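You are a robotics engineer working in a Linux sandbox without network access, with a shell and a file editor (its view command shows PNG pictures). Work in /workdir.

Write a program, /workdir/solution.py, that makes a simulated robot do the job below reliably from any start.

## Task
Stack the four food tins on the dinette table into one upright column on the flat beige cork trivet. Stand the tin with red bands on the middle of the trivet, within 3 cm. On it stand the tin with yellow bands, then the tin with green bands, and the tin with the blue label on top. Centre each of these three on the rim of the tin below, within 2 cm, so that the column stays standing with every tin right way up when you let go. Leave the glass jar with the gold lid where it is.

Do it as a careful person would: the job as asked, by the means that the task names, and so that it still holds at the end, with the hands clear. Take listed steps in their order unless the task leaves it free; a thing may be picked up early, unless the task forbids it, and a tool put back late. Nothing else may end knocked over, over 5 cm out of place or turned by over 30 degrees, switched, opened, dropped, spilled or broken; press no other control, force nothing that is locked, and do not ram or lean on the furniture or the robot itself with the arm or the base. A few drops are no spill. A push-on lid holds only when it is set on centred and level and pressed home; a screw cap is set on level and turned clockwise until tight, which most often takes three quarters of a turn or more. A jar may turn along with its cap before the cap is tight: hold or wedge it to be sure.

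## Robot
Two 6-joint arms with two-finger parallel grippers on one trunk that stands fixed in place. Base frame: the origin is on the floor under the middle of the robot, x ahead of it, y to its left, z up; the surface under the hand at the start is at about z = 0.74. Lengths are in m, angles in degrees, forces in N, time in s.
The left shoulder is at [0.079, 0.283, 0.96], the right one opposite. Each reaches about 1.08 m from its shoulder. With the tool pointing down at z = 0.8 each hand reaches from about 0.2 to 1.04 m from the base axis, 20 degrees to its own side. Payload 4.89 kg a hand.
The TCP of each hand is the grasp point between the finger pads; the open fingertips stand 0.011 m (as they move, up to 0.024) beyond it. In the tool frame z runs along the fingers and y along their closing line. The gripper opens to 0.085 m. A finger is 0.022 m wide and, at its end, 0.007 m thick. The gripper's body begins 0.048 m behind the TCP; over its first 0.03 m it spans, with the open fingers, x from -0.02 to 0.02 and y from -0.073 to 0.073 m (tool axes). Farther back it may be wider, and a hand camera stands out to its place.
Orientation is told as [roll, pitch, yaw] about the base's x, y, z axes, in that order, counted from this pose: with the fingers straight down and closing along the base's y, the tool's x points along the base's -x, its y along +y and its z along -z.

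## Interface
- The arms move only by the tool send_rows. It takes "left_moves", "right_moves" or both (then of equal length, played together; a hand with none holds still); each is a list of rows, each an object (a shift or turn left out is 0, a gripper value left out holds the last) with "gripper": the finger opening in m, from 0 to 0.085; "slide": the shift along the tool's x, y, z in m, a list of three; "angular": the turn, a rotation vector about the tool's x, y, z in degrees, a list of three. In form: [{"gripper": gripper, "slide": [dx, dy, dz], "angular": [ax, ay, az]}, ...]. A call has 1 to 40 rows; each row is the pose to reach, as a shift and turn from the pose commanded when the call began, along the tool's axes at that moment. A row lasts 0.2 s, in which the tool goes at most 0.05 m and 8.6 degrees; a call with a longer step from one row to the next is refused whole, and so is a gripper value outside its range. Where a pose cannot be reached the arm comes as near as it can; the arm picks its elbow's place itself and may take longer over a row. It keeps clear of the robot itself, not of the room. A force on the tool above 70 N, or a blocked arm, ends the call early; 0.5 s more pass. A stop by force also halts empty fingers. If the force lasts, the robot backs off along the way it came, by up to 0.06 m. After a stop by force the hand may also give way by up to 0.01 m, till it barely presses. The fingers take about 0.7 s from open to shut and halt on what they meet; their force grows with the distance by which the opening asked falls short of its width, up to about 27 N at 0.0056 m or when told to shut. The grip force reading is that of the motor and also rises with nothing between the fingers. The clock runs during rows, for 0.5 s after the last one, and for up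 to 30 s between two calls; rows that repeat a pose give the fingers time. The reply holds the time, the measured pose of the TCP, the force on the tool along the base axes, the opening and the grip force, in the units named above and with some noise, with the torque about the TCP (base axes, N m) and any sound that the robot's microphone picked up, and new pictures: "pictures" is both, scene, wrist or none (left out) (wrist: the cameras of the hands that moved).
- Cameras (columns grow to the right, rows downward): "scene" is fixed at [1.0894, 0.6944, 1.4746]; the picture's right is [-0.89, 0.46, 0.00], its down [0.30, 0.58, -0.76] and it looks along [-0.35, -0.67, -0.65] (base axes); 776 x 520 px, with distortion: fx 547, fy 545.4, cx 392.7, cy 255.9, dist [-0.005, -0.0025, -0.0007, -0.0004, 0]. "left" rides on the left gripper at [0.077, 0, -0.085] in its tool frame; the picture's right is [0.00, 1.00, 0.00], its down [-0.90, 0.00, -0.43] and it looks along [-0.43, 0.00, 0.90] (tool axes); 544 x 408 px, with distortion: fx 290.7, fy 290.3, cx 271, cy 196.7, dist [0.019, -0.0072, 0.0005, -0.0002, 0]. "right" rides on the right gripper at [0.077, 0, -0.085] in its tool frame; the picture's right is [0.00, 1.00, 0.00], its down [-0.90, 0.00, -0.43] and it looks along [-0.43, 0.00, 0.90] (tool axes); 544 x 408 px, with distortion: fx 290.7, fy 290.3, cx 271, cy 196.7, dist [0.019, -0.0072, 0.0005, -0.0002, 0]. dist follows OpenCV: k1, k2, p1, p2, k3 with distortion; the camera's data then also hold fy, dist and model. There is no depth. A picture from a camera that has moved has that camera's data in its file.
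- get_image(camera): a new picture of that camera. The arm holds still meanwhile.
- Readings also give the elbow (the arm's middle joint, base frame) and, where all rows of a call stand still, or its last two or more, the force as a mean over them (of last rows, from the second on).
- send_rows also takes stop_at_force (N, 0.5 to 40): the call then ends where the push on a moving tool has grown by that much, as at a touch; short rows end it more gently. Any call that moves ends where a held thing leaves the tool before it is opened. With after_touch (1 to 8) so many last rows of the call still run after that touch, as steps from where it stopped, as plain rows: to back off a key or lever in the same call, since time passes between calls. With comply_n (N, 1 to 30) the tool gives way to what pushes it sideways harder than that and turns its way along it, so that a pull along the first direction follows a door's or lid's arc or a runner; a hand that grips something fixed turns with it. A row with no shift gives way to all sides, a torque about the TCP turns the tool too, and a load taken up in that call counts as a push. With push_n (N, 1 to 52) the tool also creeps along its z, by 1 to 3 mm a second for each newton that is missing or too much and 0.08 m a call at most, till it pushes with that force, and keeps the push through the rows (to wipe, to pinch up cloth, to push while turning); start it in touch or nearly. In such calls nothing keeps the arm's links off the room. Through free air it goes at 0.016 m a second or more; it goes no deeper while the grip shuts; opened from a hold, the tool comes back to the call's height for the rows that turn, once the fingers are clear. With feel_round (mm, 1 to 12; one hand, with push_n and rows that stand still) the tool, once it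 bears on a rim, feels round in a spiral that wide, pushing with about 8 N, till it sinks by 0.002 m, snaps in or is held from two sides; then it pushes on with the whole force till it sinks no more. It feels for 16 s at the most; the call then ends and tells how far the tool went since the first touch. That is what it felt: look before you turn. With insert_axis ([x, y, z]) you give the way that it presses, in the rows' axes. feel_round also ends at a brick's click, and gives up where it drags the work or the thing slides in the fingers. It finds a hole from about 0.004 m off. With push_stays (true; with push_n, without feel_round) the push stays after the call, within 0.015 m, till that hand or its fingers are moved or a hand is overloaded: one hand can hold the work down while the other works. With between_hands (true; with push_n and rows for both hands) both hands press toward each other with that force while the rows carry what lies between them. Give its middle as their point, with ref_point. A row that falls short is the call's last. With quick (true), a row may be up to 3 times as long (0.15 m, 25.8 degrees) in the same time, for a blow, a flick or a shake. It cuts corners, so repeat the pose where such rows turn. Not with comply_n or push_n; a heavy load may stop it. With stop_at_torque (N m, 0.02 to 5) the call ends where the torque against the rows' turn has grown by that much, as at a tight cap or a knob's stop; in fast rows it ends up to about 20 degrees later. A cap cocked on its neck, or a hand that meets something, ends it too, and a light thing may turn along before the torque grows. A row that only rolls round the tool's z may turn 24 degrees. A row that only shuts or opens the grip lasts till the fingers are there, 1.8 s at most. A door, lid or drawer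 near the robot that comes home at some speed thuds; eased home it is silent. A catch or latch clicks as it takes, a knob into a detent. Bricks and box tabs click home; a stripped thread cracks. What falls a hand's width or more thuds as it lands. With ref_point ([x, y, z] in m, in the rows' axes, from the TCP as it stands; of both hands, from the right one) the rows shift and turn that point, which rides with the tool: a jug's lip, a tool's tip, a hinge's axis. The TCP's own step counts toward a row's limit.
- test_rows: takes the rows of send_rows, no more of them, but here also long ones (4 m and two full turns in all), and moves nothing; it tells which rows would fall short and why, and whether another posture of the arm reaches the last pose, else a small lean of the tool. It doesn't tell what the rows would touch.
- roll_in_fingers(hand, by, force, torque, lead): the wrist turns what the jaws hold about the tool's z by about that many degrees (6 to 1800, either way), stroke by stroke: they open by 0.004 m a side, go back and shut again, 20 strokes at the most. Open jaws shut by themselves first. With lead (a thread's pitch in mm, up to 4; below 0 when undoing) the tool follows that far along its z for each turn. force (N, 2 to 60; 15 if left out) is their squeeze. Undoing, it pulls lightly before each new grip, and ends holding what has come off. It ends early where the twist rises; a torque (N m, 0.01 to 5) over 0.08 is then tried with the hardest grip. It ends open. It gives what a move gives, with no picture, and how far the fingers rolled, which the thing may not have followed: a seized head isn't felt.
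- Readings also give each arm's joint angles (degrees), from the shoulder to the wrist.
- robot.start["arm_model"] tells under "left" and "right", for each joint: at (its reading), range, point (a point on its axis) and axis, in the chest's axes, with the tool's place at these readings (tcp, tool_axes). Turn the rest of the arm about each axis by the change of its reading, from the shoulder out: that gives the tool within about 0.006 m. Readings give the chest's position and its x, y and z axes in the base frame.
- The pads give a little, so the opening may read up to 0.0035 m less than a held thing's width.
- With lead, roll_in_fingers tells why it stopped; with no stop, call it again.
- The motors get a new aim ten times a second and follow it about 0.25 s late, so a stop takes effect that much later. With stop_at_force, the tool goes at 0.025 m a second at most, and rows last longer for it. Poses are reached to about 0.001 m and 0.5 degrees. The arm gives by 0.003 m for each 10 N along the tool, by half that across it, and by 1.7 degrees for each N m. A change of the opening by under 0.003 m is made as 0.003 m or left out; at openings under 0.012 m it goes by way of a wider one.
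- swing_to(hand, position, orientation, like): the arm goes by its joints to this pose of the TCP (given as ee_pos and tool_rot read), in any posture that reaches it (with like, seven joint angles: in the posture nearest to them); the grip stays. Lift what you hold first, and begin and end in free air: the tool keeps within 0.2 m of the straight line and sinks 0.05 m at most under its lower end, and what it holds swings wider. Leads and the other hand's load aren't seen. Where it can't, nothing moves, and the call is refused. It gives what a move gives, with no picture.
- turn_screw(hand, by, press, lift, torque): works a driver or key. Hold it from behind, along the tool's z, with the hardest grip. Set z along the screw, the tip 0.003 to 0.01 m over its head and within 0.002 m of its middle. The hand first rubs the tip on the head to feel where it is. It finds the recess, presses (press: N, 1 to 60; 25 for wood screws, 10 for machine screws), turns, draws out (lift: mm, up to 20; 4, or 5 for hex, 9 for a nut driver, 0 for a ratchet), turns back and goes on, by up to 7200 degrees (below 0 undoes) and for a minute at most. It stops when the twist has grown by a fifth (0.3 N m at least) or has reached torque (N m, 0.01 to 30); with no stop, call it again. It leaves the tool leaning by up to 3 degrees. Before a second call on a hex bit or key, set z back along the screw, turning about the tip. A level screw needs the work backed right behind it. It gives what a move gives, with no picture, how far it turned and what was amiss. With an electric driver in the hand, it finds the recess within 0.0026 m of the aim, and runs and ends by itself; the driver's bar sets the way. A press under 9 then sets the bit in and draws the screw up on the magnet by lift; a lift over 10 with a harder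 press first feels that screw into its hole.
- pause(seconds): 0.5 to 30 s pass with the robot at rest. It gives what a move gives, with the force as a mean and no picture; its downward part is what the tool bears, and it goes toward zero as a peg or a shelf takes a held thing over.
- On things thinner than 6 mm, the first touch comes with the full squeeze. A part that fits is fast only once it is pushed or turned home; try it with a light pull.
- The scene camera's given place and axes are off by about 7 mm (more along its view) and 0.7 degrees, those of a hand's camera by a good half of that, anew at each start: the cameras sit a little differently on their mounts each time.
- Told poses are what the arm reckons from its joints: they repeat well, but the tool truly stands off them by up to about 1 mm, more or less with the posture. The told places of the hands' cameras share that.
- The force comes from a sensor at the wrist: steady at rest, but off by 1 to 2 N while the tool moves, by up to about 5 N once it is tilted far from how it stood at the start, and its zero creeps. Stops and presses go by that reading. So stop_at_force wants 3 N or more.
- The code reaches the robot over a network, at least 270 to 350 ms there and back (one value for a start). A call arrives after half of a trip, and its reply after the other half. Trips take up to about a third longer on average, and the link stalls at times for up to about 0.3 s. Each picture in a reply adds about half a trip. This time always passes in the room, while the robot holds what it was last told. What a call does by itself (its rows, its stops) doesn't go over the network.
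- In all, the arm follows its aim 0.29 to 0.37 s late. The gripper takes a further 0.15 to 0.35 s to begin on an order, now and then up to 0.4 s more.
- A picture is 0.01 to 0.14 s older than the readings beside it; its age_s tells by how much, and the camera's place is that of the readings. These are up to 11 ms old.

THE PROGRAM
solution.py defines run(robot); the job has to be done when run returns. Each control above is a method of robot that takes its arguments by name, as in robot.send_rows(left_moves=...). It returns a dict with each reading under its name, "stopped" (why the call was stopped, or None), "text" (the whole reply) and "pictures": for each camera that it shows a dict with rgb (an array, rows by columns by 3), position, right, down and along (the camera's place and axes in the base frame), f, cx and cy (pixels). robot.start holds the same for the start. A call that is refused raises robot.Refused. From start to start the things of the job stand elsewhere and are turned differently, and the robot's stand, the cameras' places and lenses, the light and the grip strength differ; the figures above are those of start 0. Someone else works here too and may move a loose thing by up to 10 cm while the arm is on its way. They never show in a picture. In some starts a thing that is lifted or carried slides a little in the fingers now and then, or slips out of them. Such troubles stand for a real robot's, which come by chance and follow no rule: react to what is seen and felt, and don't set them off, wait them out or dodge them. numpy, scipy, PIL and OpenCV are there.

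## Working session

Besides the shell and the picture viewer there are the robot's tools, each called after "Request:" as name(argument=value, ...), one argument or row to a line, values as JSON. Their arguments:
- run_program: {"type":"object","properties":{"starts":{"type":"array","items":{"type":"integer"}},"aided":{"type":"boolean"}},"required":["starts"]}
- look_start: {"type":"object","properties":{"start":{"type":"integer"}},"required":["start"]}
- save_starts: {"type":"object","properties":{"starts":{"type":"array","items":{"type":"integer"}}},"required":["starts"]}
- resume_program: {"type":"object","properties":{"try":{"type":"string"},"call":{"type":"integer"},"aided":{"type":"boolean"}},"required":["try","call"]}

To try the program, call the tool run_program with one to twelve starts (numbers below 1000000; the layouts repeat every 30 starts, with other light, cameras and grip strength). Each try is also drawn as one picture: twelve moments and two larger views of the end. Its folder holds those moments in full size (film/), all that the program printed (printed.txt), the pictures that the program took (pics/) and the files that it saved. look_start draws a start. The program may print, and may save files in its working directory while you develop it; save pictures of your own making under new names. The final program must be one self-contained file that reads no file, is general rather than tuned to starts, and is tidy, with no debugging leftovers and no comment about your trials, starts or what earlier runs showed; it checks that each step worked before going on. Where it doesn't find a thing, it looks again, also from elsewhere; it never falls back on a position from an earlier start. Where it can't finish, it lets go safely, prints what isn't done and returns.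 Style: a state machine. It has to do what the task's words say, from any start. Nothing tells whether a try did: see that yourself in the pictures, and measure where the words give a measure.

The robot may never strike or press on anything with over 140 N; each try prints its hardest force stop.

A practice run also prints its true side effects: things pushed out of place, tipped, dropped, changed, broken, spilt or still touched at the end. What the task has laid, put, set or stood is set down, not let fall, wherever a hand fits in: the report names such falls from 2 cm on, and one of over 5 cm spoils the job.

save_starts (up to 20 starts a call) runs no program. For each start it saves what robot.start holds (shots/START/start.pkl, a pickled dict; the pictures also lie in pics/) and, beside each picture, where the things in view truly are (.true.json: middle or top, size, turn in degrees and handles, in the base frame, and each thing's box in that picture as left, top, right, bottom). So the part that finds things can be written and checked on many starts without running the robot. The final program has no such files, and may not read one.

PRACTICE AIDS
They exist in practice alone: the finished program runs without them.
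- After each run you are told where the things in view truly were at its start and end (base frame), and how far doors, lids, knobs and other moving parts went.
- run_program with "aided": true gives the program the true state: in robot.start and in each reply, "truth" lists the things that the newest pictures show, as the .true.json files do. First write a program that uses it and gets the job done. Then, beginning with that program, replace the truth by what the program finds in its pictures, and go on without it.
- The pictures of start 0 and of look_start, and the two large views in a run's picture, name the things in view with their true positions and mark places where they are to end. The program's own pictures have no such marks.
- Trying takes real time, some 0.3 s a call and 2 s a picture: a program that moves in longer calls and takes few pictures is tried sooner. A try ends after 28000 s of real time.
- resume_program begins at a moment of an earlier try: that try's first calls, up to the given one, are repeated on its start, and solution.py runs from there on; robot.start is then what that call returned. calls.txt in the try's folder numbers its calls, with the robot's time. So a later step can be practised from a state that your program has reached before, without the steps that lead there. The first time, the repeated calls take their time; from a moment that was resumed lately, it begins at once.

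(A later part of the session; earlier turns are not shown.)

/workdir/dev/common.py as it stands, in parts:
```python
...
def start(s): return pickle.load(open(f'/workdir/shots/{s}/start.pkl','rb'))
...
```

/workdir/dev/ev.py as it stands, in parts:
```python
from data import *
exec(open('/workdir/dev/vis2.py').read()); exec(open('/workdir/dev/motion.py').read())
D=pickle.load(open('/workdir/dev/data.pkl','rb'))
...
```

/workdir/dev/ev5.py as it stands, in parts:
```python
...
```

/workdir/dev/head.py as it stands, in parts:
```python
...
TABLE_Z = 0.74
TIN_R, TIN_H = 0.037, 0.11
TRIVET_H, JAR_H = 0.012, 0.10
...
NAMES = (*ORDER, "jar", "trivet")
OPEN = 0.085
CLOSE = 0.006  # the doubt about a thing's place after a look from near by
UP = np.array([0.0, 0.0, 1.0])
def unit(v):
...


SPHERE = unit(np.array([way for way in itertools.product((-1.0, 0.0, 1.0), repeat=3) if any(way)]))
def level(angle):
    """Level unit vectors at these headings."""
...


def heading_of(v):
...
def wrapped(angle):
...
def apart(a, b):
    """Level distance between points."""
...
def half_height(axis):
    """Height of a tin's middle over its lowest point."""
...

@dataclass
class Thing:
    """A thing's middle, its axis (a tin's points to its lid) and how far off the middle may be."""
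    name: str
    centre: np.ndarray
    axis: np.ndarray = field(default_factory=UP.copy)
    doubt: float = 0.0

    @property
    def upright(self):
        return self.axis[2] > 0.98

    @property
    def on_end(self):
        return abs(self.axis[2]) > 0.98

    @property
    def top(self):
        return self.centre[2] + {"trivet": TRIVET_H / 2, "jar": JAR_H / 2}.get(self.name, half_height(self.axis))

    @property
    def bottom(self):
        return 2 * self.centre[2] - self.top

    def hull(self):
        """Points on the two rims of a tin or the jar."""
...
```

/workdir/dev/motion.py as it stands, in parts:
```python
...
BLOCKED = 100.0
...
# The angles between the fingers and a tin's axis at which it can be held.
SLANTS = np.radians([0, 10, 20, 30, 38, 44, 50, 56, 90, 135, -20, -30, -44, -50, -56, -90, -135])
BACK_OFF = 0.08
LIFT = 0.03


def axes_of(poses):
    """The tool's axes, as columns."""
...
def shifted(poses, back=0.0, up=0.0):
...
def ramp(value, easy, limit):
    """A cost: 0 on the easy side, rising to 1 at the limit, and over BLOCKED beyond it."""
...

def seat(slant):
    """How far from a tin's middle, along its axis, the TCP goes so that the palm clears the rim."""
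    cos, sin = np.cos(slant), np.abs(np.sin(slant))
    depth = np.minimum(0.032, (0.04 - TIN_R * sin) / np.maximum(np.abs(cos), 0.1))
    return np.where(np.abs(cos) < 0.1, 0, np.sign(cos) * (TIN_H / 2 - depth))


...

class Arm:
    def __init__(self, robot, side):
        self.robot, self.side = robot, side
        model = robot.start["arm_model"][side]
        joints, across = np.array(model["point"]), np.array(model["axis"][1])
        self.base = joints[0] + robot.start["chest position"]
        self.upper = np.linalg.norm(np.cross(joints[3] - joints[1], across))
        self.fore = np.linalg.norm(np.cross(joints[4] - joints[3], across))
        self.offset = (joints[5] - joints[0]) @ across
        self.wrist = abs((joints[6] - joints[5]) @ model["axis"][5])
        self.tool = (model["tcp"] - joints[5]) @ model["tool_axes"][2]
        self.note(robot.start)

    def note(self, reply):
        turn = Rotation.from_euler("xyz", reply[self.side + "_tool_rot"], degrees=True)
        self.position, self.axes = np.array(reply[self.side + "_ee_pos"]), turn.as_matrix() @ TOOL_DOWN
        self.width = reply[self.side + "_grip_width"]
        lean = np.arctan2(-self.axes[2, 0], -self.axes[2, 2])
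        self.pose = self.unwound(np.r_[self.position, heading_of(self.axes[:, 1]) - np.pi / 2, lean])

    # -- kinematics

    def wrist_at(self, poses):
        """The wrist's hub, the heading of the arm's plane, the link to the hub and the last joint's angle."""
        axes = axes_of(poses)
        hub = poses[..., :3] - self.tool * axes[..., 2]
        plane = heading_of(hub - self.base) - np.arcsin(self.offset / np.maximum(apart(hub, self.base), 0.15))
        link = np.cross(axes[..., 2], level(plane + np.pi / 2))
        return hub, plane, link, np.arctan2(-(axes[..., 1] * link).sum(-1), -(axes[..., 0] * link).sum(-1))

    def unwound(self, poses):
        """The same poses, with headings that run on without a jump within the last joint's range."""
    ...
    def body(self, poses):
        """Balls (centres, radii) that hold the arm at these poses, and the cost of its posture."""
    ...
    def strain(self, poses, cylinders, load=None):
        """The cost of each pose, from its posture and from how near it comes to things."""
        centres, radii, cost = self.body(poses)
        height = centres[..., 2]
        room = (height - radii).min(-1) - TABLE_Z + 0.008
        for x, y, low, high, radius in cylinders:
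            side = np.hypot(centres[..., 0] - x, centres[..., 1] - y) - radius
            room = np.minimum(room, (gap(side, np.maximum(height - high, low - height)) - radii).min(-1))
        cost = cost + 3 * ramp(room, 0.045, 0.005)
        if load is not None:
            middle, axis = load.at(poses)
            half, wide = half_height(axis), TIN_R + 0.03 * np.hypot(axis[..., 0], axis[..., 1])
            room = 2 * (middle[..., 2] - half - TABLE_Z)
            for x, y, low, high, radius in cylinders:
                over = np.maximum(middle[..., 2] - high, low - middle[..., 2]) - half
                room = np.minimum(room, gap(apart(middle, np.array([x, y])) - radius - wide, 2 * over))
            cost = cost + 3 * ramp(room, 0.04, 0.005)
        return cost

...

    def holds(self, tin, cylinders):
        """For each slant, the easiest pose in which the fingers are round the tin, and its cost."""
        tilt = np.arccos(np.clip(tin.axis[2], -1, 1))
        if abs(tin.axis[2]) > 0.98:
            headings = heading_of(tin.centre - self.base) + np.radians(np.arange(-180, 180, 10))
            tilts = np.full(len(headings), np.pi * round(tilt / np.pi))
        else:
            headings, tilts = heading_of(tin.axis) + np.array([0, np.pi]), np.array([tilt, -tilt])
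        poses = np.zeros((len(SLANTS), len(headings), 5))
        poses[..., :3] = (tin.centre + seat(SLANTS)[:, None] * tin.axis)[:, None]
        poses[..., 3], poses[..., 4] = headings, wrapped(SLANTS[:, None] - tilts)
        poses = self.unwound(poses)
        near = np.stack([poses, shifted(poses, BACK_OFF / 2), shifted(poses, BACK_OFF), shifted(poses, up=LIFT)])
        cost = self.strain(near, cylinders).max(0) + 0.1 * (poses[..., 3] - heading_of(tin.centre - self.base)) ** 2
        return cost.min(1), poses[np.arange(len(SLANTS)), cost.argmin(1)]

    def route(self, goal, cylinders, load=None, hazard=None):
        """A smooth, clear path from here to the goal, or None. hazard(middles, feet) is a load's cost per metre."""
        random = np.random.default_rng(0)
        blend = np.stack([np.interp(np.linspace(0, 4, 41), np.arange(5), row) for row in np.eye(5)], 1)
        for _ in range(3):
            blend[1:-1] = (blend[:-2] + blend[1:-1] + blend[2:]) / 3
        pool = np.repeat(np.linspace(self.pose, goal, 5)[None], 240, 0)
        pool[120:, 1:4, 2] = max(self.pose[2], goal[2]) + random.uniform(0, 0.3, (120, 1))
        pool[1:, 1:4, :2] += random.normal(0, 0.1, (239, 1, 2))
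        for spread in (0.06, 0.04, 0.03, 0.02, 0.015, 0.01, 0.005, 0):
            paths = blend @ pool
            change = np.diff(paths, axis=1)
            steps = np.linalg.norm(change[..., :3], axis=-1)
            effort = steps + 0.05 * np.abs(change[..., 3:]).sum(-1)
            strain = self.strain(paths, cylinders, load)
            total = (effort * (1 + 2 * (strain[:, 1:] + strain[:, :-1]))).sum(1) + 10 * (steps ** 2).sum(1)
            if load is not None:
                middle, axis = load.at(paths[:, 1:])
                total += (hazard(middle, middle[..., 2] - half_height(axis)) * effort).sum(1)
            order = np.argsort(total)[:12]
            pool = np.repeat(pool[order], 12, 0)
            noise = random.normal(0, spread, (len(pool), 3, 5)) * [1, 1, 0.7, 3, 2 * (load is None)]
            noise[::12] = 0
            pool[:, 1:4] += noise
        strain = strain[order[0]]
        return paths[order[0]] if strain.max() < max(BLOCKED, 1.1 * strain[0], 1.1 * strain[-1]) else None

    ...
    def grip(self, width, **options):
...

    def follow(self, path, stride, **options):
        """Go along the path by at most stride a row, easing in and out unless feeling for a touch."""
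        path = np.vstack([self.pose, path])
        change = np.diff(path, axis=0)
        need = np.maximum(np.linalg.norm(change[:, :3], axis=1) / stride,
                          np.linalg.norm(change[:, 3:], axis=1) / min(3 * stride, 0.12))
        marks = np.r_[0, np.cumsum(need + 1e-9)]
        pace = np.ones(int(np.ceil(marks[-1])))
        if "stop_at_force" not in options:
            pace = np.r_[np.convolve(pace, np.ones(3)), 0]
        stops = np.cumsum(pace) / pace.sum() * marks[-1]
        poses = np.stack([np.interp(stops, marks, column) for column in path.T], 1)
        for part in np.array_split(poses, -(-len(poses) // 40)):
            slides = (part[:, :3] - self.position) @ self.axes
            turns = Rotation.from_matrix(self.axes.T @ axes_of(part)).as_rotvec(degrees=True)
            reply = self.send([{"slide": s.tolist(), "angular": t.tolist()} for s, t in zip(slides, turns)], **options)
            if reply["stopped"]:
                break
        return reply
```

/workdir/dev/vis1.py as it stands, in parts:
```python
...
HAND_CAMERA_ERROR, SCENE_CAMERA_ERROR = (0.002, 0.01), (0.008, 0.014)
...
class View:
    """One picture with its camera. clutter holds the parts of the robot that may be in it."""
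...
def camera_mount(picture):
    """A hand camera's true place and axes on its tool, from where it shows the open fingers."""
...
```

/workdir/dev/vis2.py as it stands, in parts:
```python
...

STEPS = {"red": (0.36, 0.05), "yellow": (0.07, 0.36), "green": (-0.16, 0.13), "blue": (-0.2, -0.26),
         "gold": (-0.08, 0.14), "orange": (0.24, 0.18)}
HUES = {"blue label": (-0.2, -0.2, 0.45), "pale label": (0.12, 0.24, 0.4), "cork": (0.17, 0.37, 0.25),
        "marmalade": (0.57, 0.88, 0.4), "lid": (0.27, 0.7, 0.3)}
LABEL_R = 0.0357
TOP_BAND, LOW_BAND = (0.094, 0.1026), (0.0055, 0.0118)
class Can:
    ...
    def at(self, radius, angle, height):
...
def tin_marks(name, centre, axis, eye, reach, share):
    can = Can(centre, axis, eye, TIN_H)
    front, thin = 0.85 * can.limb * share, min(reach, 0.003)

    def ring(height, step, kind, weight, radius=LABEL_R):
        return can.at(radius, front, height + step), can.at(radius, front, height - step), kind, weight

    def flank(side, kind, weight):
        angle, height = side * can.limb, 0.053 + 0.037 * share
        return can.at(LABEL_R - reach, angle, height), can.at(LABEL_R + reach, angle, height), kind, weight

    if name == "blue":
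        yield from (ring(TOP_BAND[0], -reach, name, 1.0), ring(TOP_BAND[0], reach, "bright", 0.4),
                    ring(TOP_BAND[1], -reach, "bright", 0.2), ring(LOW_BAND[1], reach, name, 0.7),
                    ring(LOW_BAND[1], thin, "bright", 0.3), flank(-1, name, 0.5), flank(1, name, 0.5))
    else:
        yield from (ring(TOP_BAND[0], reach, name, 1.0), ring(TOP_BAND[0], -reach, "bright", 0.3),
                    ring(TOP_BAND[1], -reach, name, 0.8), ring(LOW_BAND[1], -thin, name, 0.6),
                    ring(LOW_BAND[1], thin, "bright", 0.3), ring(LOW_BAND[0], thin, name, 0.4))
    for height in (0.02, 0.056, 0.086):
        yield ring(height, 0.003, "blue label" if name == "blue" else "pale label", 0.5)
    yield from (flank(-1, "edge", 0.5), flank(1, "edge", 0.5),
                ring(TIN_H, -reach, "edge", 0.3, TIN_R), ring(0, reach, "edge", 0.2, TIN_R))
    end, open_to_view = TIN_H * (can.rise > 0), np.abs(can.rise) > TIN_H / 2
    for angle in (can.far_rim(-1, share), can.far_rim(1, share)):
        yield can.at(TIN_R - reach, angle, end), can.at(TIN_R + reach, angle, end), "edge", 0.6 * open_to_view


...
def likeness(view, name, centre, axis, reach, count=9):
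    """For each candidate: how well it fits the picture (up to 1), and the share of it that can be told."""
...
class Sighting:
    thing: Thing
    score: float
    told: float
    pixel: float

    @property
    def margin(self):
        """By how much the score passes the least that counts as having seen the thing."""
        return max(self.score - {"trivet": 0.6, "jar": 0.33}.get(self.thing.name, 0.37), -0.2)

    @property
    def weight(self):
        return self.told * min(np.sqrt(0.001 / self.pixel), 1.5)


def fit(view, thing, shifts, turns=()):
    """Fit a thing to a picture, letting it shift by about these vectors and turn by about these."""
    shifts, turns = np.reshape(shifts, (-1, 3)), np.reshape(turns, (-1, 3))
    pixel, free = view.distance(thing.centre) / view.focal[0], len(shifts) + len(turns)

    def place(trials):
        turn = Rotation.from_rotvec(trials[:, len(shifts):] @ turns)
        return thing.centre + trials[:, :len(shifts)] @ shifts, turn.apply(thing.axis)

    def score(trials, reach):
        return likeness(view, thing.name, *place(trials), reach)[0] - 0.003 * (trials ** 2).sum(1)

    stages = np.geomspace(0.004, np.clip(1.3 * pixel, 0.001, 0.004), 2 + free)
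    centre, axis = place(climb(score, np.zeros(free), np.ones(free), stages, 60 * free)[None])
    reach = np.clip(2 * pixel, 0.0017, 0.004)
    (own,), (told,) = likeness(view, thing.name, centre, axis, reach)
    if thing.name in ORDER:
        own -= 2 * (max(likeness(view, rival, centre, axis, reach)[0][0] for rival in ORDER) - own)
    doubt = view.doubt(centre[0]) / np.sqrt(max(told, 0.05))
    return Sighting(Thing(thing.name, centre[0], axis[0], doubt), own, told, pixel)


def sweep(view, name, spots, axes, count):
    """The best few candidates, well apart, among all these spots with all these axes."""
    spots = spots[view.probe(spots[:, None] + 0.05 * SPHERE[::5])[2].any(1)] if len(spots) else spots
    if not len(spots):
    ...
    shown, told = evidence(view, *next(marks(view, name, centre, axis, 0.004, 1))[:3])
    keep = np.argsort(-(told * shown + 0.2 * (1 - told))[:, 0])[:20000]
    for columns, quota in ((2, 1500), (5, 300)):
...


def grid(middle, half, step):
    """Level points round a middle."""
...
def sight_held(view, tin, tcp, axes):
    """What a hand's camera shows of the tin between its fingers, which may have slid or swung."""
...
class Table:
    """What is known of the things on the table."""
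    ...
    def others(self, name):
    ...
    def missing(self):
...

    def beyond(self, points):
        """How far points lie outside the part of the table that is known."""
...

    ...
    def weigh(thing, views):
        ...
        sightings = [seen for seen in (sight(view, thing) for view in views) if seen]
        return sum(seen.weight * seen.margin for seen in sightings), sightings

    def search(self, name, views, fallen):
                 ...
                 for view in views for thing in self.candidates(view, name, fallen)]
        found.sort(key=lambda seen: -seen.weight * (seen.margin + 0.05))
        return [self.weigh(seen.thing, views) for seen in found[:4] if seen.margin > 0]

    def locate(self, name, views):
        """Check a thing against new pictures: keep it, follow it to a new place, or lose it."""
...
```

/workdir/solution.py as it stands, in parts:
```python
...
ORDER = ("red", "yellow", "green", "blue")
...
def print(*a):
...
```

View /workdir/dev/a.png

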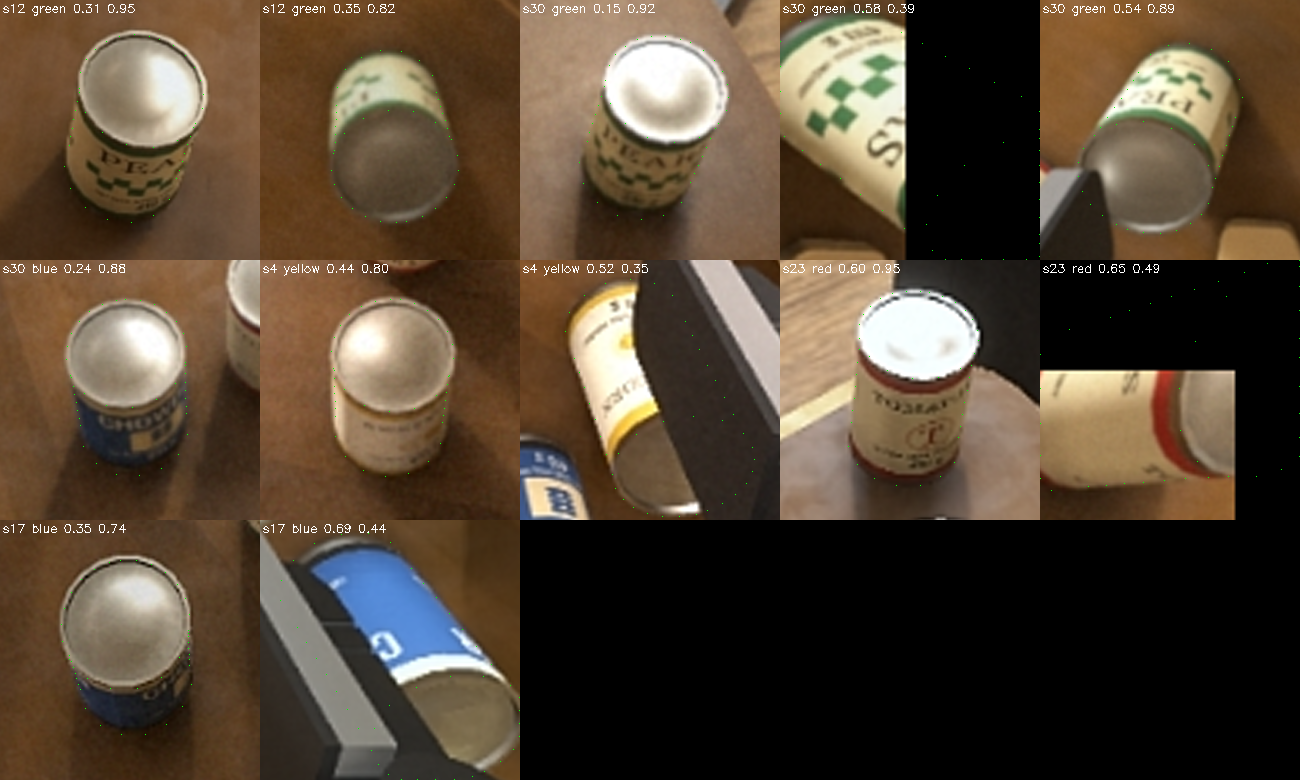

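```bash
cd /workdir/dev && python3 - <<'EOF'
s=open('vis2.py').read()
s=s.replace('"yellow": (0.07, 0.36), "green": (-0.16, 0.13)','"yellow": (0.11, 0.34), "green": (-0.12, 0.115)')
s=s.replace('''ring(TOP_BAND[0], reach, "bright", 0.4),
                    ring(TOP_BAND[1], -reach, "bright", 0.2), ring(LOW_BAND[1], reach, name, 0.7),
                    ring(LOW_BAND[1], thin, "bright", 0.3), flank(-1, name, 0.5), flank(1, name, 0.5))''','''ring(TOP_BAND[0], reach, "bright", 0.4),
                    ring(TOP_BAND[1], -reach, "edge", 0.2), ring(LOW_BAND[1], reach, name, 0.7),
                    ring(LOW_BAND[1], thin, "bright", 0.2), flank(-1, name, 0.6), flank(1, name, 0.6))''')
s=s.replace('''ring(LOW_BAND[0], thin, name, 0.4))
''','''ring(LOW_BAND[0], thin, name, 0.25))
    if name == "green":
        yield can.at(LABEL_R, front, 0.048), can.at(LABEL_R, front, 0.087), name, 0.5
''')
s=s.replace('"blue label": (-0.2, -0.2, 0.45)','"blue label": (-0.18, -0.16, 0.48)')
s=s.replace('''    score: float
    told: float
    pixel: float
''','''    score: float
    lead: float   # of the score over that of any other tin in the same place
    told: float
    pixel: float
''')
s=s.replace('''    if thing.name in ORDER:
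        own -= 2 * (max(likeness(view, rival, centre, axis, reach)[0][0] for rival in ORDER) - own)
''','''    rivals = [likeness(view, rival, centre, axis, reach)[0][0] for rival in ORDER if rival != thing.name in ORDER]
''').replace("doubt), own, told, pixel)","doubt), own, own - max(rivals, default=0), told, pixel)")
s=s.replace('''        return sum(seen.weight * seen.margin for seen in sightings), sightings''','''        lead = sum(seen.weight * seen.lead for seen in sightings)
        return sum(seen.weight * seen.margin for seen in sightings) + 3 * min(lead, 0), sightings''')
s=s.replace("[:, 0])[:20000]","[:, 0])[:3000 + len(centre) // 40]")
s=s.replace("(seen.margin + 0.05))","(seen.margin + min(seen.lead, 0) + 0.05))")
open('vis2.py','w').write(s)
EOF
export OMP_NUM_THREADS=1 OPENBLAS_NUM_THREADS=1; python3 t7.py | sed "s/[(),']//g" | cut -c1-60; time python3 ev5.py | sed 's/np.float64//g' > o5.txt; grep -E "MISS|BAD|False" o5.txt; cut -d' ' -f2 o5.txt | tr '\n' ' '
```

```text
s12 green 0.42 [0.26 0.46 0.48 -0.0] [green 0.43 bright 0.51
s12 green 0.36 [0.31 0.36 0.38 0.3] [green 0.15 bright 0.59 
s30 green 0.35 [0.28 0.42 0.34 0.03] [green 0.03 bright 0.37
s30 green 0.55 [0.28 0.3 0.55 0.21] [green 0.0 bright 0.0 gr
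s30 green 0.56 [0.3 0.36 0.59 0.22] [green 0.58 bright 0.85 
s30 blue 0.43 [0.27 0.37 0.22 0.44] [blue 0.11 bright 0.56 e
s4 yellow 0.46 [0.33 0.47 0.28 0.1] [yellow 0.13 bright 0.19
s4 yellow 0.53 [0.26 0.53 0.34 0.36] [yellow 0.81 bright 0.7
s23 red 0.61 [0.61 0.4 0.3 0.05] [red 0.38 bright 0.58 red 0
s23 red 0.66 [0.66 0.28 0.22 0.08] [red 0.85 bright 0.94 red
s17 blue 0.44 [0.29 0.36 0.23 0.46] [blue 0.19 bright 0.47 e
s17 blue 0.7 [0.01 0.02 0.01 0.7] [blue 0.68 bright 0.74 edg
s12 17s red:1/6 yellow:4/10 green:MISS([((0.42), (0.96)), ((0.36), (0.83))]) blue:1/9 jar:?True trivet:4/11
s30 18s red:1/9 yellow:1/9 green:1/7 blue:MISS([((0.43), (0.89))]) jar:?True trivet:2/8
10s 13s 9s 8s 15s 9s 14s 9s 10s 12s 10s 9s 17s 10s 10s 9s 10s 13s 11s 9s 10s 9s 9s 14s 9s 10s 9s 9s 10s 10s 18s 11s 9s 10s 9s 10s 10s 10s 10s 10s 
real	3m32.470s
user	6m24.909s
sys	0m6.220s
```

```bash
cd /workdir/dev && python3 - <<'EOF'
s=open('motion.py').read()
s=s.replace("SLANTS = np.radians([0, 10, 20, 30, 38, 44, 50, 56, 90, 135, -20, -30, -44, -50, -56, -90, -135])","SLANTS = np.radians([0, 10, 20, 30, 38, 44, 50, 56, 90, 124, 135])")
s=s.replace("LIFT = 0.03\n","LIFT = 0.035\n")
a=s.index('def seat('); b=s.index('class Arm:')
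s=s[:a]+'''@dataclass
class Load:
    """A held tin's middle and axis, in the tool's axes."""
    centre: np.ndarray
    axis: np.ndarray

    @classmethod
    def seated(cls, slant):
        """A tin as deep between the fingers as it goes with its rim clear of the palm."""
        cos, sin = np.cos(slant), np.sin(slant)
        depth = TIN_H / 2 if abs(cos) < 0.1 else min(0.032, (0.04 - TIN_R * sin) / abs(cos))
        axis = -np.array([sin, 0, cos])
        return cls(np.sign(cos) * (depth - TIN_H / 2) * axis, axis)

    def at(self, poses):
        axes = axes_of(poses)
        return poses[..., :3] + axes @ self.centre, axes @ self.axis


GRIPS = [Load.seated(slant) for slant in SLANTS]


'''+s[b:]
a=s.index('    def holds('); b=s.index('    def route(')
s=s[:a]+'''    def holds(self, tin, cylinders, loads=GRIPS):
        """For each way to hold the tin, the cost of the easiest pose that does so, and that pose."""
        slants = np.array([np.arctan2(-load.axis[0], -load.axis[2]) for load in loads])
        at_hand = apart(tin.centre, self.position) < 0.13 and self.position[2] < tin.top + 0.15
        liked = self.pose[3] if at_hand else heading_of(tin.centre - self.base)
        tilt = np.arccos(np.clip(tin.axis[2], -1, 1))
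        if tin.on_end:
            headings, tilts = liked + np.radians(np.arange(-180, 180, 10)), np.pi * round(tilt / np.pi)
        else:
            headings, tilts = heading_of(tin.axis) + np.array([0, np.pi]), np.array([tilt, -tilt])
        poses = np.zeros((len(loads), len(headings), 5))
        poses[..., 3], poses[..., 4] = headings, wrapped(slants[:, None] - tilts)
        poses[..., :3] = tin.centre - np.einsum("lhij,lj->lhi", axes_of(poses), [load.centre for load in loads])
        poses = self.unwound(poses)
        near = np.stack([poses, shifted(poses, BACK_OFF / 2), shifted(poses, BACK_OFF), shifted(poses, up=LIFT)])
        cost = self.strain(near, cylinders).max(0) + 0.1 * (poses[..., 3] - liked) ** 2
        if at_hand:
            cost += 0.3 * np.minimum(4 * np.abs(poses[..., 3:] - self.pose[3:]).sum(-1), 1)
        return cost.min(1), poses[np.arange(len(loads)), cost.argmin(1)]

'''+s[b:]
s=s.replace("room = 2 * (middle[..., 2] - half - TABLE_Z)","room = 1.2 * (middle[..., 2] - half - TABLE_Z)").replace("- radius - wide, 2 * over))","- radius - wide, 1.2 * over))")
s=s.replace('''        self.note(robot.start)
''','''        self.camera = camera_mount(robot.start["pictures"][side])
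        self.note(robot.start)
''')
s=s.replace('''    # -- kinematics
''','''    def is_at(self, pose, distance, angle):
        return np.linalg.norm(pose[:3] - self.position) < distance and np.abs(pose[3:] - self.pose[3:]).max() < angle

    def solids(self, camera):
        """The arm as this camera may see it; its own camera sees only the fingers."""
        centres, radii, _ = self.body(self.pose)
        return list(centres[:, None] + radii[:, None, None] * SPHERE)[:8 if camera == self.side else None]

    # -- kinematics
''')
s=s.replace('''    def follow(self, path, stride, **options):
        """Go along the path by at most stride a row, easing in and out unless feeling for a touch."""''','''    def follow(self, path, stride, **options):
        """Go along the path by at most stride (one value, or one a leg) a row, easing in and out unless feeling."""''')
s=s.replace("/ min(3 * stride, 0.12))","/ np.minimum(np.multiply(4, stride), 0.12))")
open('motion.py','w').write(s)
EOF
cat > job.py <<'EOF'


# ---------------------------------------------------------------- the job

EMPTY_STRIDE, LOADED_STRIDE = 0.04, 0.035
MOST_MOVES = 60
# Where a hand waits (the first) and where else it looks from: x, y to its own side, z, lean.
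LOOKOUTS = [(0.45, 0.45, 1.24, 0.55), (0.75, 0.38, 1.20, 0.1), (0.45, 0.12, 1.24, 0.2), (0.55, 0.45, 1.05, 0.6)]
TABLE_MIDDLE = np.array([0.75, 0.0, TABLE_Z])


def stands_on(tin, below):
    """Whether a tin stands right way up and well centred on the trivet or on another tin."""
    slack = 0.016 if below.name == "trivet" else 0.01
    return tin.upright and abs(tin.bottom - below.top) < 0.005 and apart(tin.centre, below.centre) < slack


def standing_on(name, below):
    return Thing(name, np.r_[below.centre[:2], below.top + TIN_H / 2])


def clearance(thing, other):
    """The level gap between two things."""
    return min(np.hypot(a[0] - b[0], a[1] - b[1]) - a[4] - b[4] for a in thing.cylinders() for b in other.cylinders())


@dataclass
class Move:
    """One transfer of a tin: to the goal, or onto the named support wherever that then is."""
    cost: float
    arm: Arm
    pick: np.ndarray
    goal: Thing
    support: str = None


class Job:
    """A state machine: each state is a method that returns the next state, or None at the end."""

    def __init__(self, robot):
        self.robot, self.table = robot, Table()
        self.arms = {side: Arm(robot, side) for side in ("left", "right")}
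        self.move = self.load = None
        self.moves = self.lookouts = self.approaches = self.alignments = 0
        self.trouble = ""

    def run(self):
        state = self.begin
        while state:
            try:
                state = state()
            except self.robot.Refused as refusal:
                state = None if state == self.give_up else self.failed(f"the robot refused a move ({refusal})")

    # -- states

    def begin(self):
        views = self.views(self.robot.start["pictures"])
        for arm in self.arms.values():
            self.park(arm)
        self.observe(views + self.views(self.pictures()))
        return self.choose

    def survey(self):
        self.observe(self.views(self.pictures()))
        return self.choose

    def search(self):
        """Look for what is missing from another place."""
        lookouts = list(itertools.product(LOOKOUTS, self.arms.values()))
        if self.lookouts >= len(lookouts):
            return self.failed("could not find: " + ", ".join(self.table.missing()))
        lookout, arm = lookouts[self.lookouts]
        self.lookouts += 1
        self.make_room(arm)
        self.go(arm, self.outlook(arm, lookout))
        return self.survey

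    def choose(self):
        """Decide from what stands where which tin to move next, and how."""
        if self.table.missing():
            return self.search
        self.lookouts = 0
        column = self.column()
        if len(column) > len(ORDER):
            return self.finish
        if self.moves >= MOST_MOVES:
            return self.failed("too many moves went wrong")
        self.move = self.plan(column)
        if not self.move:
            return self.failed(f"found no way to bring the {ORDER[len(column) - 1]} tin onto the column")
        there = self.move.arm.is_at(shifted(self.move.pick, BACK_OFF), 0.02, 0.15)
        seen = self.table.fresh[self.move.goal.name] < CLOSE
        return self.grasp if there and (seen or self.approaches > 1) else self.approach

    def approach(self):
        """Bring the open hand before the tin, and look again from there."""
        arm = self.move.arm
        self.moves += 1
        self.approaches += 1
        self.make_room(arm)
        if not self.go(arm, shifted(self.move.pick, BACK_OFF)):
            return self.withdraw
        return self.survey

    def grasp(self):
        arm, pick, tin = self.move.arm, self.move.pick, self.table.things[self.move.goal.name]
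        self.approaches = self.alignments = 0
        self.moves += 1
        reply = arm.follow([shifted(pick, BACK_OFF - 0.015), pick], 0.005, stop_at_force=6, pictures="wrist")
        seen = fit(self.hand_view(arm, reply), tin, 0.005 * np.eye(3)[:2], [] if tin.on_end else [0.05 * UP])
        slip = (seen.thing.centre - tin.centre) @ arm.axes
        print(f"grasp {tin.name} {arm.side} {np.degrees(pick[3:]).round()} {seen.score:.2f} {slip.round(4)} {reply['stopped']}")  # DEBUG
        if not arm.is_at(pick, 0.004, 0.05) or seen.margin < 0 or np.abs(slip).max() > 0.009:
            arm.follow(shifted(arm.pose, BACK_OFF), 0.02)
            return self.survey
        arm.grip(0.0)
        if not self.gripping():
            arm.grip(OPEN)
            arm.follow(shifted(arm.pose, BACK_OFF), 0.02)
            return self.survey
        centre, axis = (seen.thing.centre - arm.position) @ arm.axes, tin.axis @ arm.axes
        self.load = Load(centre * [1, 0, 1], unit(axis * [1, 0, 1]))
        del self.table.things[tin.name]
        self.table.tumbled.discard(tin.name)
        return self.lift

    def lift(self):
        """Raise the tin a little; if it slides in the fingers, put it back to grip it anew."""
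        arm, rest, gripped = self.move.arm, self.held(), self.load
        if not self.still_held(arm.follow(shifted(arm.pose, up=LIFT), 0.015, pictures="wrist")):
            return self.recover
        if (gripped.centre - self.load.centre) @ (UP @ arm.axes) > 0.012:
            self.move.goal, self.move.support = Thing(rest.name, rest.centre, self.snapped(rest.axis)), None
        return self.carry

    def carry(self):
        """Bring the tin over its goal, and check there how it sits in the hand and where the goal is."""
        arm = self.move.arm
        self.alignments += 1
        pose = self.placing()
        if pose is None or self.alignments == 6:
            pose = self.change_goal()
        if pose is None or self.alignments > 10:
            return self.recover
        hover = shifted(pose, up=LIFT)
        path = arm.route(hover, self.obstacles(arm), self.load, self.hazard)
        if path is None:
            return self.recover if self.change_goal() is None else self.carry
        reply = arm.follow(path, LOADED_STRIDE, pictures="both")
        if not self.still_held(reply):
            return self.recover
        if self.move.support:
            views = self.views(self.pictures(reply))
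            for name in self.table.beneath(self.move.support):
                self.table.locate(name, views)
        pose = self.placing()
        return self.lower if pose is not None and arm.is_at(shifted(pose, up=LIFT), 0.012, 0.08) else self.carry

    def lower(self):
        """Feel the tin down, and check that it has come to rest at its goal."""
        arm, pose, goal = self.move.arm, self.placing(), self.move.goal
        path = [shifted(pose, up=height) for height in (0.018, 0.007, -0.011)]
        reply = arm.follow(path, np.array([0.005, 0.005, 0.0015]), stop_at_force=4, pictures="wrist")
        if not self.still_held(reply):
            return self.recover
        tin = self.held()
        print(f"lower {tin.name} dz {arm.position[2]-pose[2]:.4f} gap {tin.bottom-goal.bottom:.4f} off {apart(tin.centre, goal.centre):.4f} tilt {np.degrees(np.arccos(min(1,tin.axis @ goal.axis))):.1f} {reply['stopped']}")  # DEBUG
        if abs(tin.bottom - goal.bottom) < 0.007 and apart(tin.centre, goal.centre) < 0.008 and tin.axis @ goal.axis > 0.99:
            return self.release
        if not self.still_held(arm.follow(shifted(arm.pose, up=0.025), 0.015, pictures="wrist")):
            return self.recover
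        return self.carry

    def release(self):
        arm, tin, goal = self.move.arm, self.held(), self.move.goal
        arm.grip(OPEN)
        self.load = None
        self.table.things[tin.name] = Thing(tin.name, np.r_[tin.centre[:2], goal.centre[2]], goal.axis, 0.003)
        reply = arm.follow(shifted(arm.pose, BACK_OFF), 0.02, pictures="both")
        self.observe(self.views(self.pictures(reply)))
        return self.choose

    def recover(self):
        """The tin has left the fingers, or cannot be set down as planned: free the hand and look for it."""
        print("recover")  # DEBUG
        self.table.tumbled.add(self.move.goal.name)
        self.let_go(self.move.arm)
        return self.survey

    def withdraw(self):
        """The empty hand has not got through: take it up and out of the way."""
        self.rise(self.move.arm)
        self.park(self.move.arm)
        return self.survey

    def finish(self):
        """Take the hands clear, and look once more."""
        busy = [arm for arm in self.arms.values() if not self.parked(arm)]
        if busy and all([self.park(arm) for arm in busy]):
            return self.survey
        column = self.column()
        offsets = (f"{tin.name} {1000 * apart(tin.centre, below.centre):.0f} mm" for below, tin in zip(column, column[1:]))
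        print("Done: the four tins stand in one column on the trivet. Off centre: " + ", ".join(offsets) + ".")
        return None

    def give_up(self):
        left = ORDER[max(len(self.column()) - 1, 0):]
        print(f"Not done: {self.trouble}. Not known to be on the column: {', '.join(left)}.")
        for arm in self.arms.values():
            if arm.width < OPEN - 0.004:
                self.let_go(arm)
            self.park(arm)
        return None

    def failed(self, trouble):
        self.trouble = trouble
        return self.give_up

    # -- seeing

    def pictures(self, reply=None):
        """Pictures from all cameras: those in the reply, and new ones from the others."""
        pictures = dict(reply["pictures"] or {}) if reply else {}
        for camera in ("scene", *self.arms):
            if camera not in pictures:
                pictures[camera] = self.robot.get_image(camera=camera)["pictures"][camera]
        return pictures

    def view(self, camera, picture):
        clutter = [solid for arm in self.arms.values() for solid in arm.solids(camera)]
        if camera == "scene":
            axes = np.array([picture["right"], picture["down"], picture["along"]]).T
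            return View(picture, picture["position"], axes, SCENE_CAMERA_ERROR, clutter)
        arm = self.arms[camera]
        return View(picture, arm.position + arm.axes @ arm.camera[0], arm.axes @ arm.camera[1], HAND_CAMERA_ERROR, clutter)

    def views(self, pictures):
        views = [self.view(camera, picture) for camera, picture in pictures.items()]
        for view in views if self.load else []:
            view.clutter.append(self.held().hull())
        return views

    def hand_view(self, arm, reply):
        return self.view(arm.side, (reply["pictures"] or self.robot.get_image(camera=arm.side)["pictures"])[arm.side])

    def observe(self, views):
        for name in sorted(NAMES, key=lambda name: name not in self.table.things):
            self.table.locate(name, views)
        if not self.table.visited and not self.table.missing():
            self.table.visited = [thing.centre for thing in self.table.things.values()]
        print("  seen", *[f"{n}={(t.centre*1e3).round().astype(int).tolist()}{'' if t.upright else t.axis.round(2)}~{t.doubt*1e3:.0f}/{self.table.fresh[n]*1e3:.0f}" for n, t in self.table.things.items()])  # DEBUG

    def held(self):
        return Thing(self.move.goal.name, *self.load.at(self.move.arm.pose))

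    def gripping(self):
        return 0.064 < self.move.arm.width < 0.08

    def still_held(self, reply):
        """Whether the tin is still in the fingers; notes how it now sits in them."""
        arm = self.move.arm
        if not self.gripping() or "left the tool" in (reply["stopped"] or ""):
            print("lost", arm.width, reply["stopped"])  # DEBUG
            return False
        seen = sight_held(self.hand_view(arm, reply), self.held(), arm.position, arm.axes)
        load = Load((seen.thing.centre - arm.position) @ arm.axes * [1, 0, 1], unit(seen.thing.axis @ arm.axes * [1, 0, 1]))
        print(f"   held {seen.score:.2f} {((load.centre-self.load.centre)*1e3).round(1)} {np.degrees(np.cross(self.load.axis, load.axis)[1]):.1f} w {arm.width} t {reply['t']}")  # DEBUG
        changed = np.linalg.norm(load.centre - self.load.centre) > 0.005 or load.axis @ self.load.axis < 0.998
        if changed and seen.score > 0.5:
            self.load = load
        return True

    # -- planning

    def column(self):
        """The trivet and the tins that already stand on it as they should."""
        things = self.table.things
        column = [things["trivet"]] if "trivet" in things else []
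        for name in ORDER:
            if not column or name not in things or not stands_on(things[name], column[-1]):
                break
            column.append(things[name])
        return column

    def obstacles(self, arm, name=None):
        cylinders = [cylinder for thing in self.table.others(name) for cylinder in thing.cylinders()]
        for other in self.arms.values():
            if other is not arm:
                x, y, z = shifted(self.outlook(other, LOOKOUTS[0]), 0.12)[:3]
                cylinders.append((x, y, z - 0.13, z + 0.2, 0.12))
        if len(self.table.missing()) > bool(self.load):
            cylinders.append((*TABLE_MIDDLE[:2], 0, TABLE_Z + TIN_H + TRIVET_H, 0.8))
        return cylinders

    def hazard(self, middles, feet):
        """Carry a tin low, over the table, and neither over nor close along other things."""
        height = feet - TABLE_Z
        cost = 6 * height + 40 * np.maximum(self.table.beyond(middles), 0)
        for thing in self.table.things.values():
            if thing.name != "trivet":
                cost = cost + 20 * height * np.clip(1 - apart(middles, thing.centre) / 0.2, 0, 1)
        return cost

    def direct(self, tin, goal, picks=None):
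        """The easiest way to take a tin to a goal with one grip."""
        best = None
        for arm in self.arms.values():
            cylinders = self.obstacles(arm, tin.name)
            cost, poses = picks[arm] if picks else arm.holds(tin, cylinders)
            if cost.min() < BLOCKED:
                cost = cost + arm.holds(goal, cylinders)[0] + 0.5 * np.minimum(np.abs(SLANTS - 0.35), 0.7)
                cost = cost + 0.2 * any(other is not arm and not self.parked(other) for other in self.arms.values())
                if cost.min() < (best.cost if best else BLOCKED):
                    best = Move(cost.min(), arm, poses[cost.argmin()], goal)
        return best

    def free_places(self, tin, axes, count):
        """Clear places on the table for a tin, with these axes, each with its cost; spread out and easiest first."""
        spots = grid(TABLE_MIDDLE, 0.48, 0.02)
        spots = np.vstack([spots[self.table.beyond(spots) < 0], tin.centre])
        cost = 2 * apart(spots, tin.centre) + 20 * np.maximum(self.table.beyond(spots) + 0.03, 0)
        for other in self.table.others(tin.name):
            room = np.min([np.hypot(spots[:, 0] - x, spots[:, 1] - y) - r for x, y, _, _, r in other.cylinders()], 0)
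            cost += 2 * ramp(room - TIN_R, 0.08, 0.012)
        places = []
        while len(places) < count * len(axes) and cost.min() < BLOCKED:
            spot = spots[cost.argmin()]
            places += [(cost.min(), Thing(tin.name, np.r_[spot[:2], TABLE_Z + half_height(axis)], axis)) for axis in axes]
            cost[apart(spots, spot) < 0.06] = np.inf
        return [(cost, place) for cost, place in places
                if all(clearance(place, other) > 0.01 for other in self.table.others(tin.name))]

    def by_way_of(self, tin, places, onward):
        """The easiest move to one of these places, counting the cost onward(place) of going on from there."""
        picks = {arm: arm.holds(tin, self.obstacles(arm, tin.name)) for arm in self.arms.values()}
        moves = []
        for cost, place in places:
            move = self.direct(tin, place, picks)
            if move:
                move.cost += cost + onward(place)
                moves += [move] if move.cost < BLOCKED else []
        return min(moves, key=lambda move: move.cost, default=None)

    def set_aside(self, tin, goal=None):
        """A move that stands a tin on the table where the goal is in reach, or else lays it ready for that."""
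        def cost_to(start, end):
            move = self.direct(start, end)
            return move.cost if move else BLOCKED

        stands = [(cost, place) for cost, place in self.free_places(tin, [UP], 14)
                  if not stands_on(place, Thing("", tin.centre - TIN_H * UP, tin.axis)) or not tin.upright]
        move = self.by_way_of(tin, stands, lambda place: cost_to(place, goal) if goal else 0)
        if not move and not tin.upright:
            lies = self.free_places(tin, level(np.arange(8) * np.pi / 4), 5)
            move = self.by_way_of(tin, lies, lambda place: cost_to(place, standing_on(tin.name, Thing("", place.centre - (place.centre[2] - TABLE_Z + TIN_H / 2) * UP))))
        return move

    def plan(self, column):
        """The next move: clear away what is in the way, stand the next tin up, or put it on the column."""
        tin = self.table.things[ORDER[len(column) - 1]]
        goal = standing_on(tin.name, column[-1])
        loose = [self.table.things[name] for name in ORDER[len(column):]]
        in_the_way = [other for other in loose if other.top > goal.bottom and clearance(other, goal) < 0.005
                      or other.bottom > tin.top - 0.01 and clearance(other, tin) < 0]
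        if in_the_way:
            return self.set_aside(max(in_the_way, key=lambda other: other.top))
        move = self.direct(tin, goal) if tin.upright else None
        if move:
            move.support = column[-1].name
            return move
        move = self.set_aside(tin, goal)
        for other in sorted(loose, key=lambda other: min(clearance(other, tin), clearance(other, goal))):
            if not move and min(clearance(other, tin), clearance(other, goal)) < 0.06:
                move = self.set_aside(other)
        return move

    def placing(self):
        """The pose in which the held tin is at its goal, or None."""
        move = self.move
        if move.support:
            if move.support not in self.table.things or not self.column() or self.column()[-1].name != move.support:
                return None
            move.goal = standing_on(move.goal.name, self.table.things[move.support])
        (cost,), (pose,) = move.arm.holds(move.goal, self.obstacles(move.arm), [self.load])
        return pose if cost < BLOCKED else None

    def change_goal(self):
        """Make a free place on the table the held tin's goal; returns the pose for it, or None."""
        self.move.support = None
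        for axes in ([UP], level(np.arange(8) * np.pi / 4)):
            for _, self.move.goal in self.free_places(self.held(), axes, 8):
                pose = self.placing()
                if pose is not None:
                    return pose
        return None

    @staticmethod
    def snapped(axis):
        return np.sign(axis[2]) * UP if abs(axis[2]) > 0.7 else unit(axis * [1, 1, 0])

    # -- moving

    def go(self, arm, pose):
        """Take the empty hand to a pose; tells whether it got there."""
        if not arm.is_at(pose, 0.002, 0.01):
            path = arm.route(pose, self.obstacles(arm))
            if path is not None:
                arm.follow(path, EMPTY_STRIDE)
        return arm.is_at(pose, 0.01, 0.05)

    @staticmethod
    def outlook(arm, lookout):
        position = np.array(lookout[:3]) * [1, np.sign(arm.base[1]), 1]
        return arm.unwound(np.r_[position, heading_of(TABLE_MIDDLE - position), lookout[3]])

    def parked(self, arm):
        return arm.is_at(self.outlook(arm, LOOKOUTS[0]), 0.03, 0.2)

    def park(self, arm):
        return self.parked(arm) or self.go(arm, self.outlook(arm, LOOKOUTS[0]))

    def make_room(self, arm):
        for other in self.arms.values():
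            if other is not arm:
                self.park(other)

    def rise(self, arm):
        """Take the hand straight up, as far as the arm reaches."""
        poses = np.array([shifted(arm.pose, up=height) for height in np.linspace(0, 0.08, 9)])
        arm.follow(poses[np.flatnonzero(np.r_[True, arm.body(poses[1:])[2] < BLOCKED])[-1]], 0.02)

    def let_go(self, arm):
        """Free the hand; what is still between the fingers is first lowered till it rests."""
        arm.note(self.robot.pause(seconds=0.7))
        if 0.02 < arm.width < OPEN - 0.004:
            floor = shifted(arm.pose, up=min(TABLE_Z + 0.04 - arm.position[2], 0))
            arm.follow(floor, 0.003, stop_at_force=4)
            arm.grip(OPEN)
            arm.follow(shifted(arm.pose, BACK_OFF), 0.02)
        else:
            self.rise(arm)
            arm.grip(OPEN)
        self.load = None


def run(robot):
    Job(robot).run()
EOF
python3 - <<'EOF'
s=open('/workdir/dev/vis2.py').read()
s=s.replace('''    def beyond(self''','''    def beneath(self, name):
        """The names of this part of the column and of the parts under it, from the trivet up."""
        names = ("trivet", *ORDER)
        return names[:names.index(name) + 1]

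    def beyond(self''')
open('/workdir/dev/vis2.py','w').write(s)
EOF
cat > build.sh <<'EOF'
cd /workdir/dev
cat head.py vis1.py vis2.py motion.py job.py > full.py
if [ "$1" = final ]; then grep -v '# DEBUG' full.py > ../solution.py; else cp full.py ../solution.py; fi
python3 -m py_compile ../solution.py; wc -l ../solution.py
EOF
sh build.sh
```

```text
1184 ../solution.py
```

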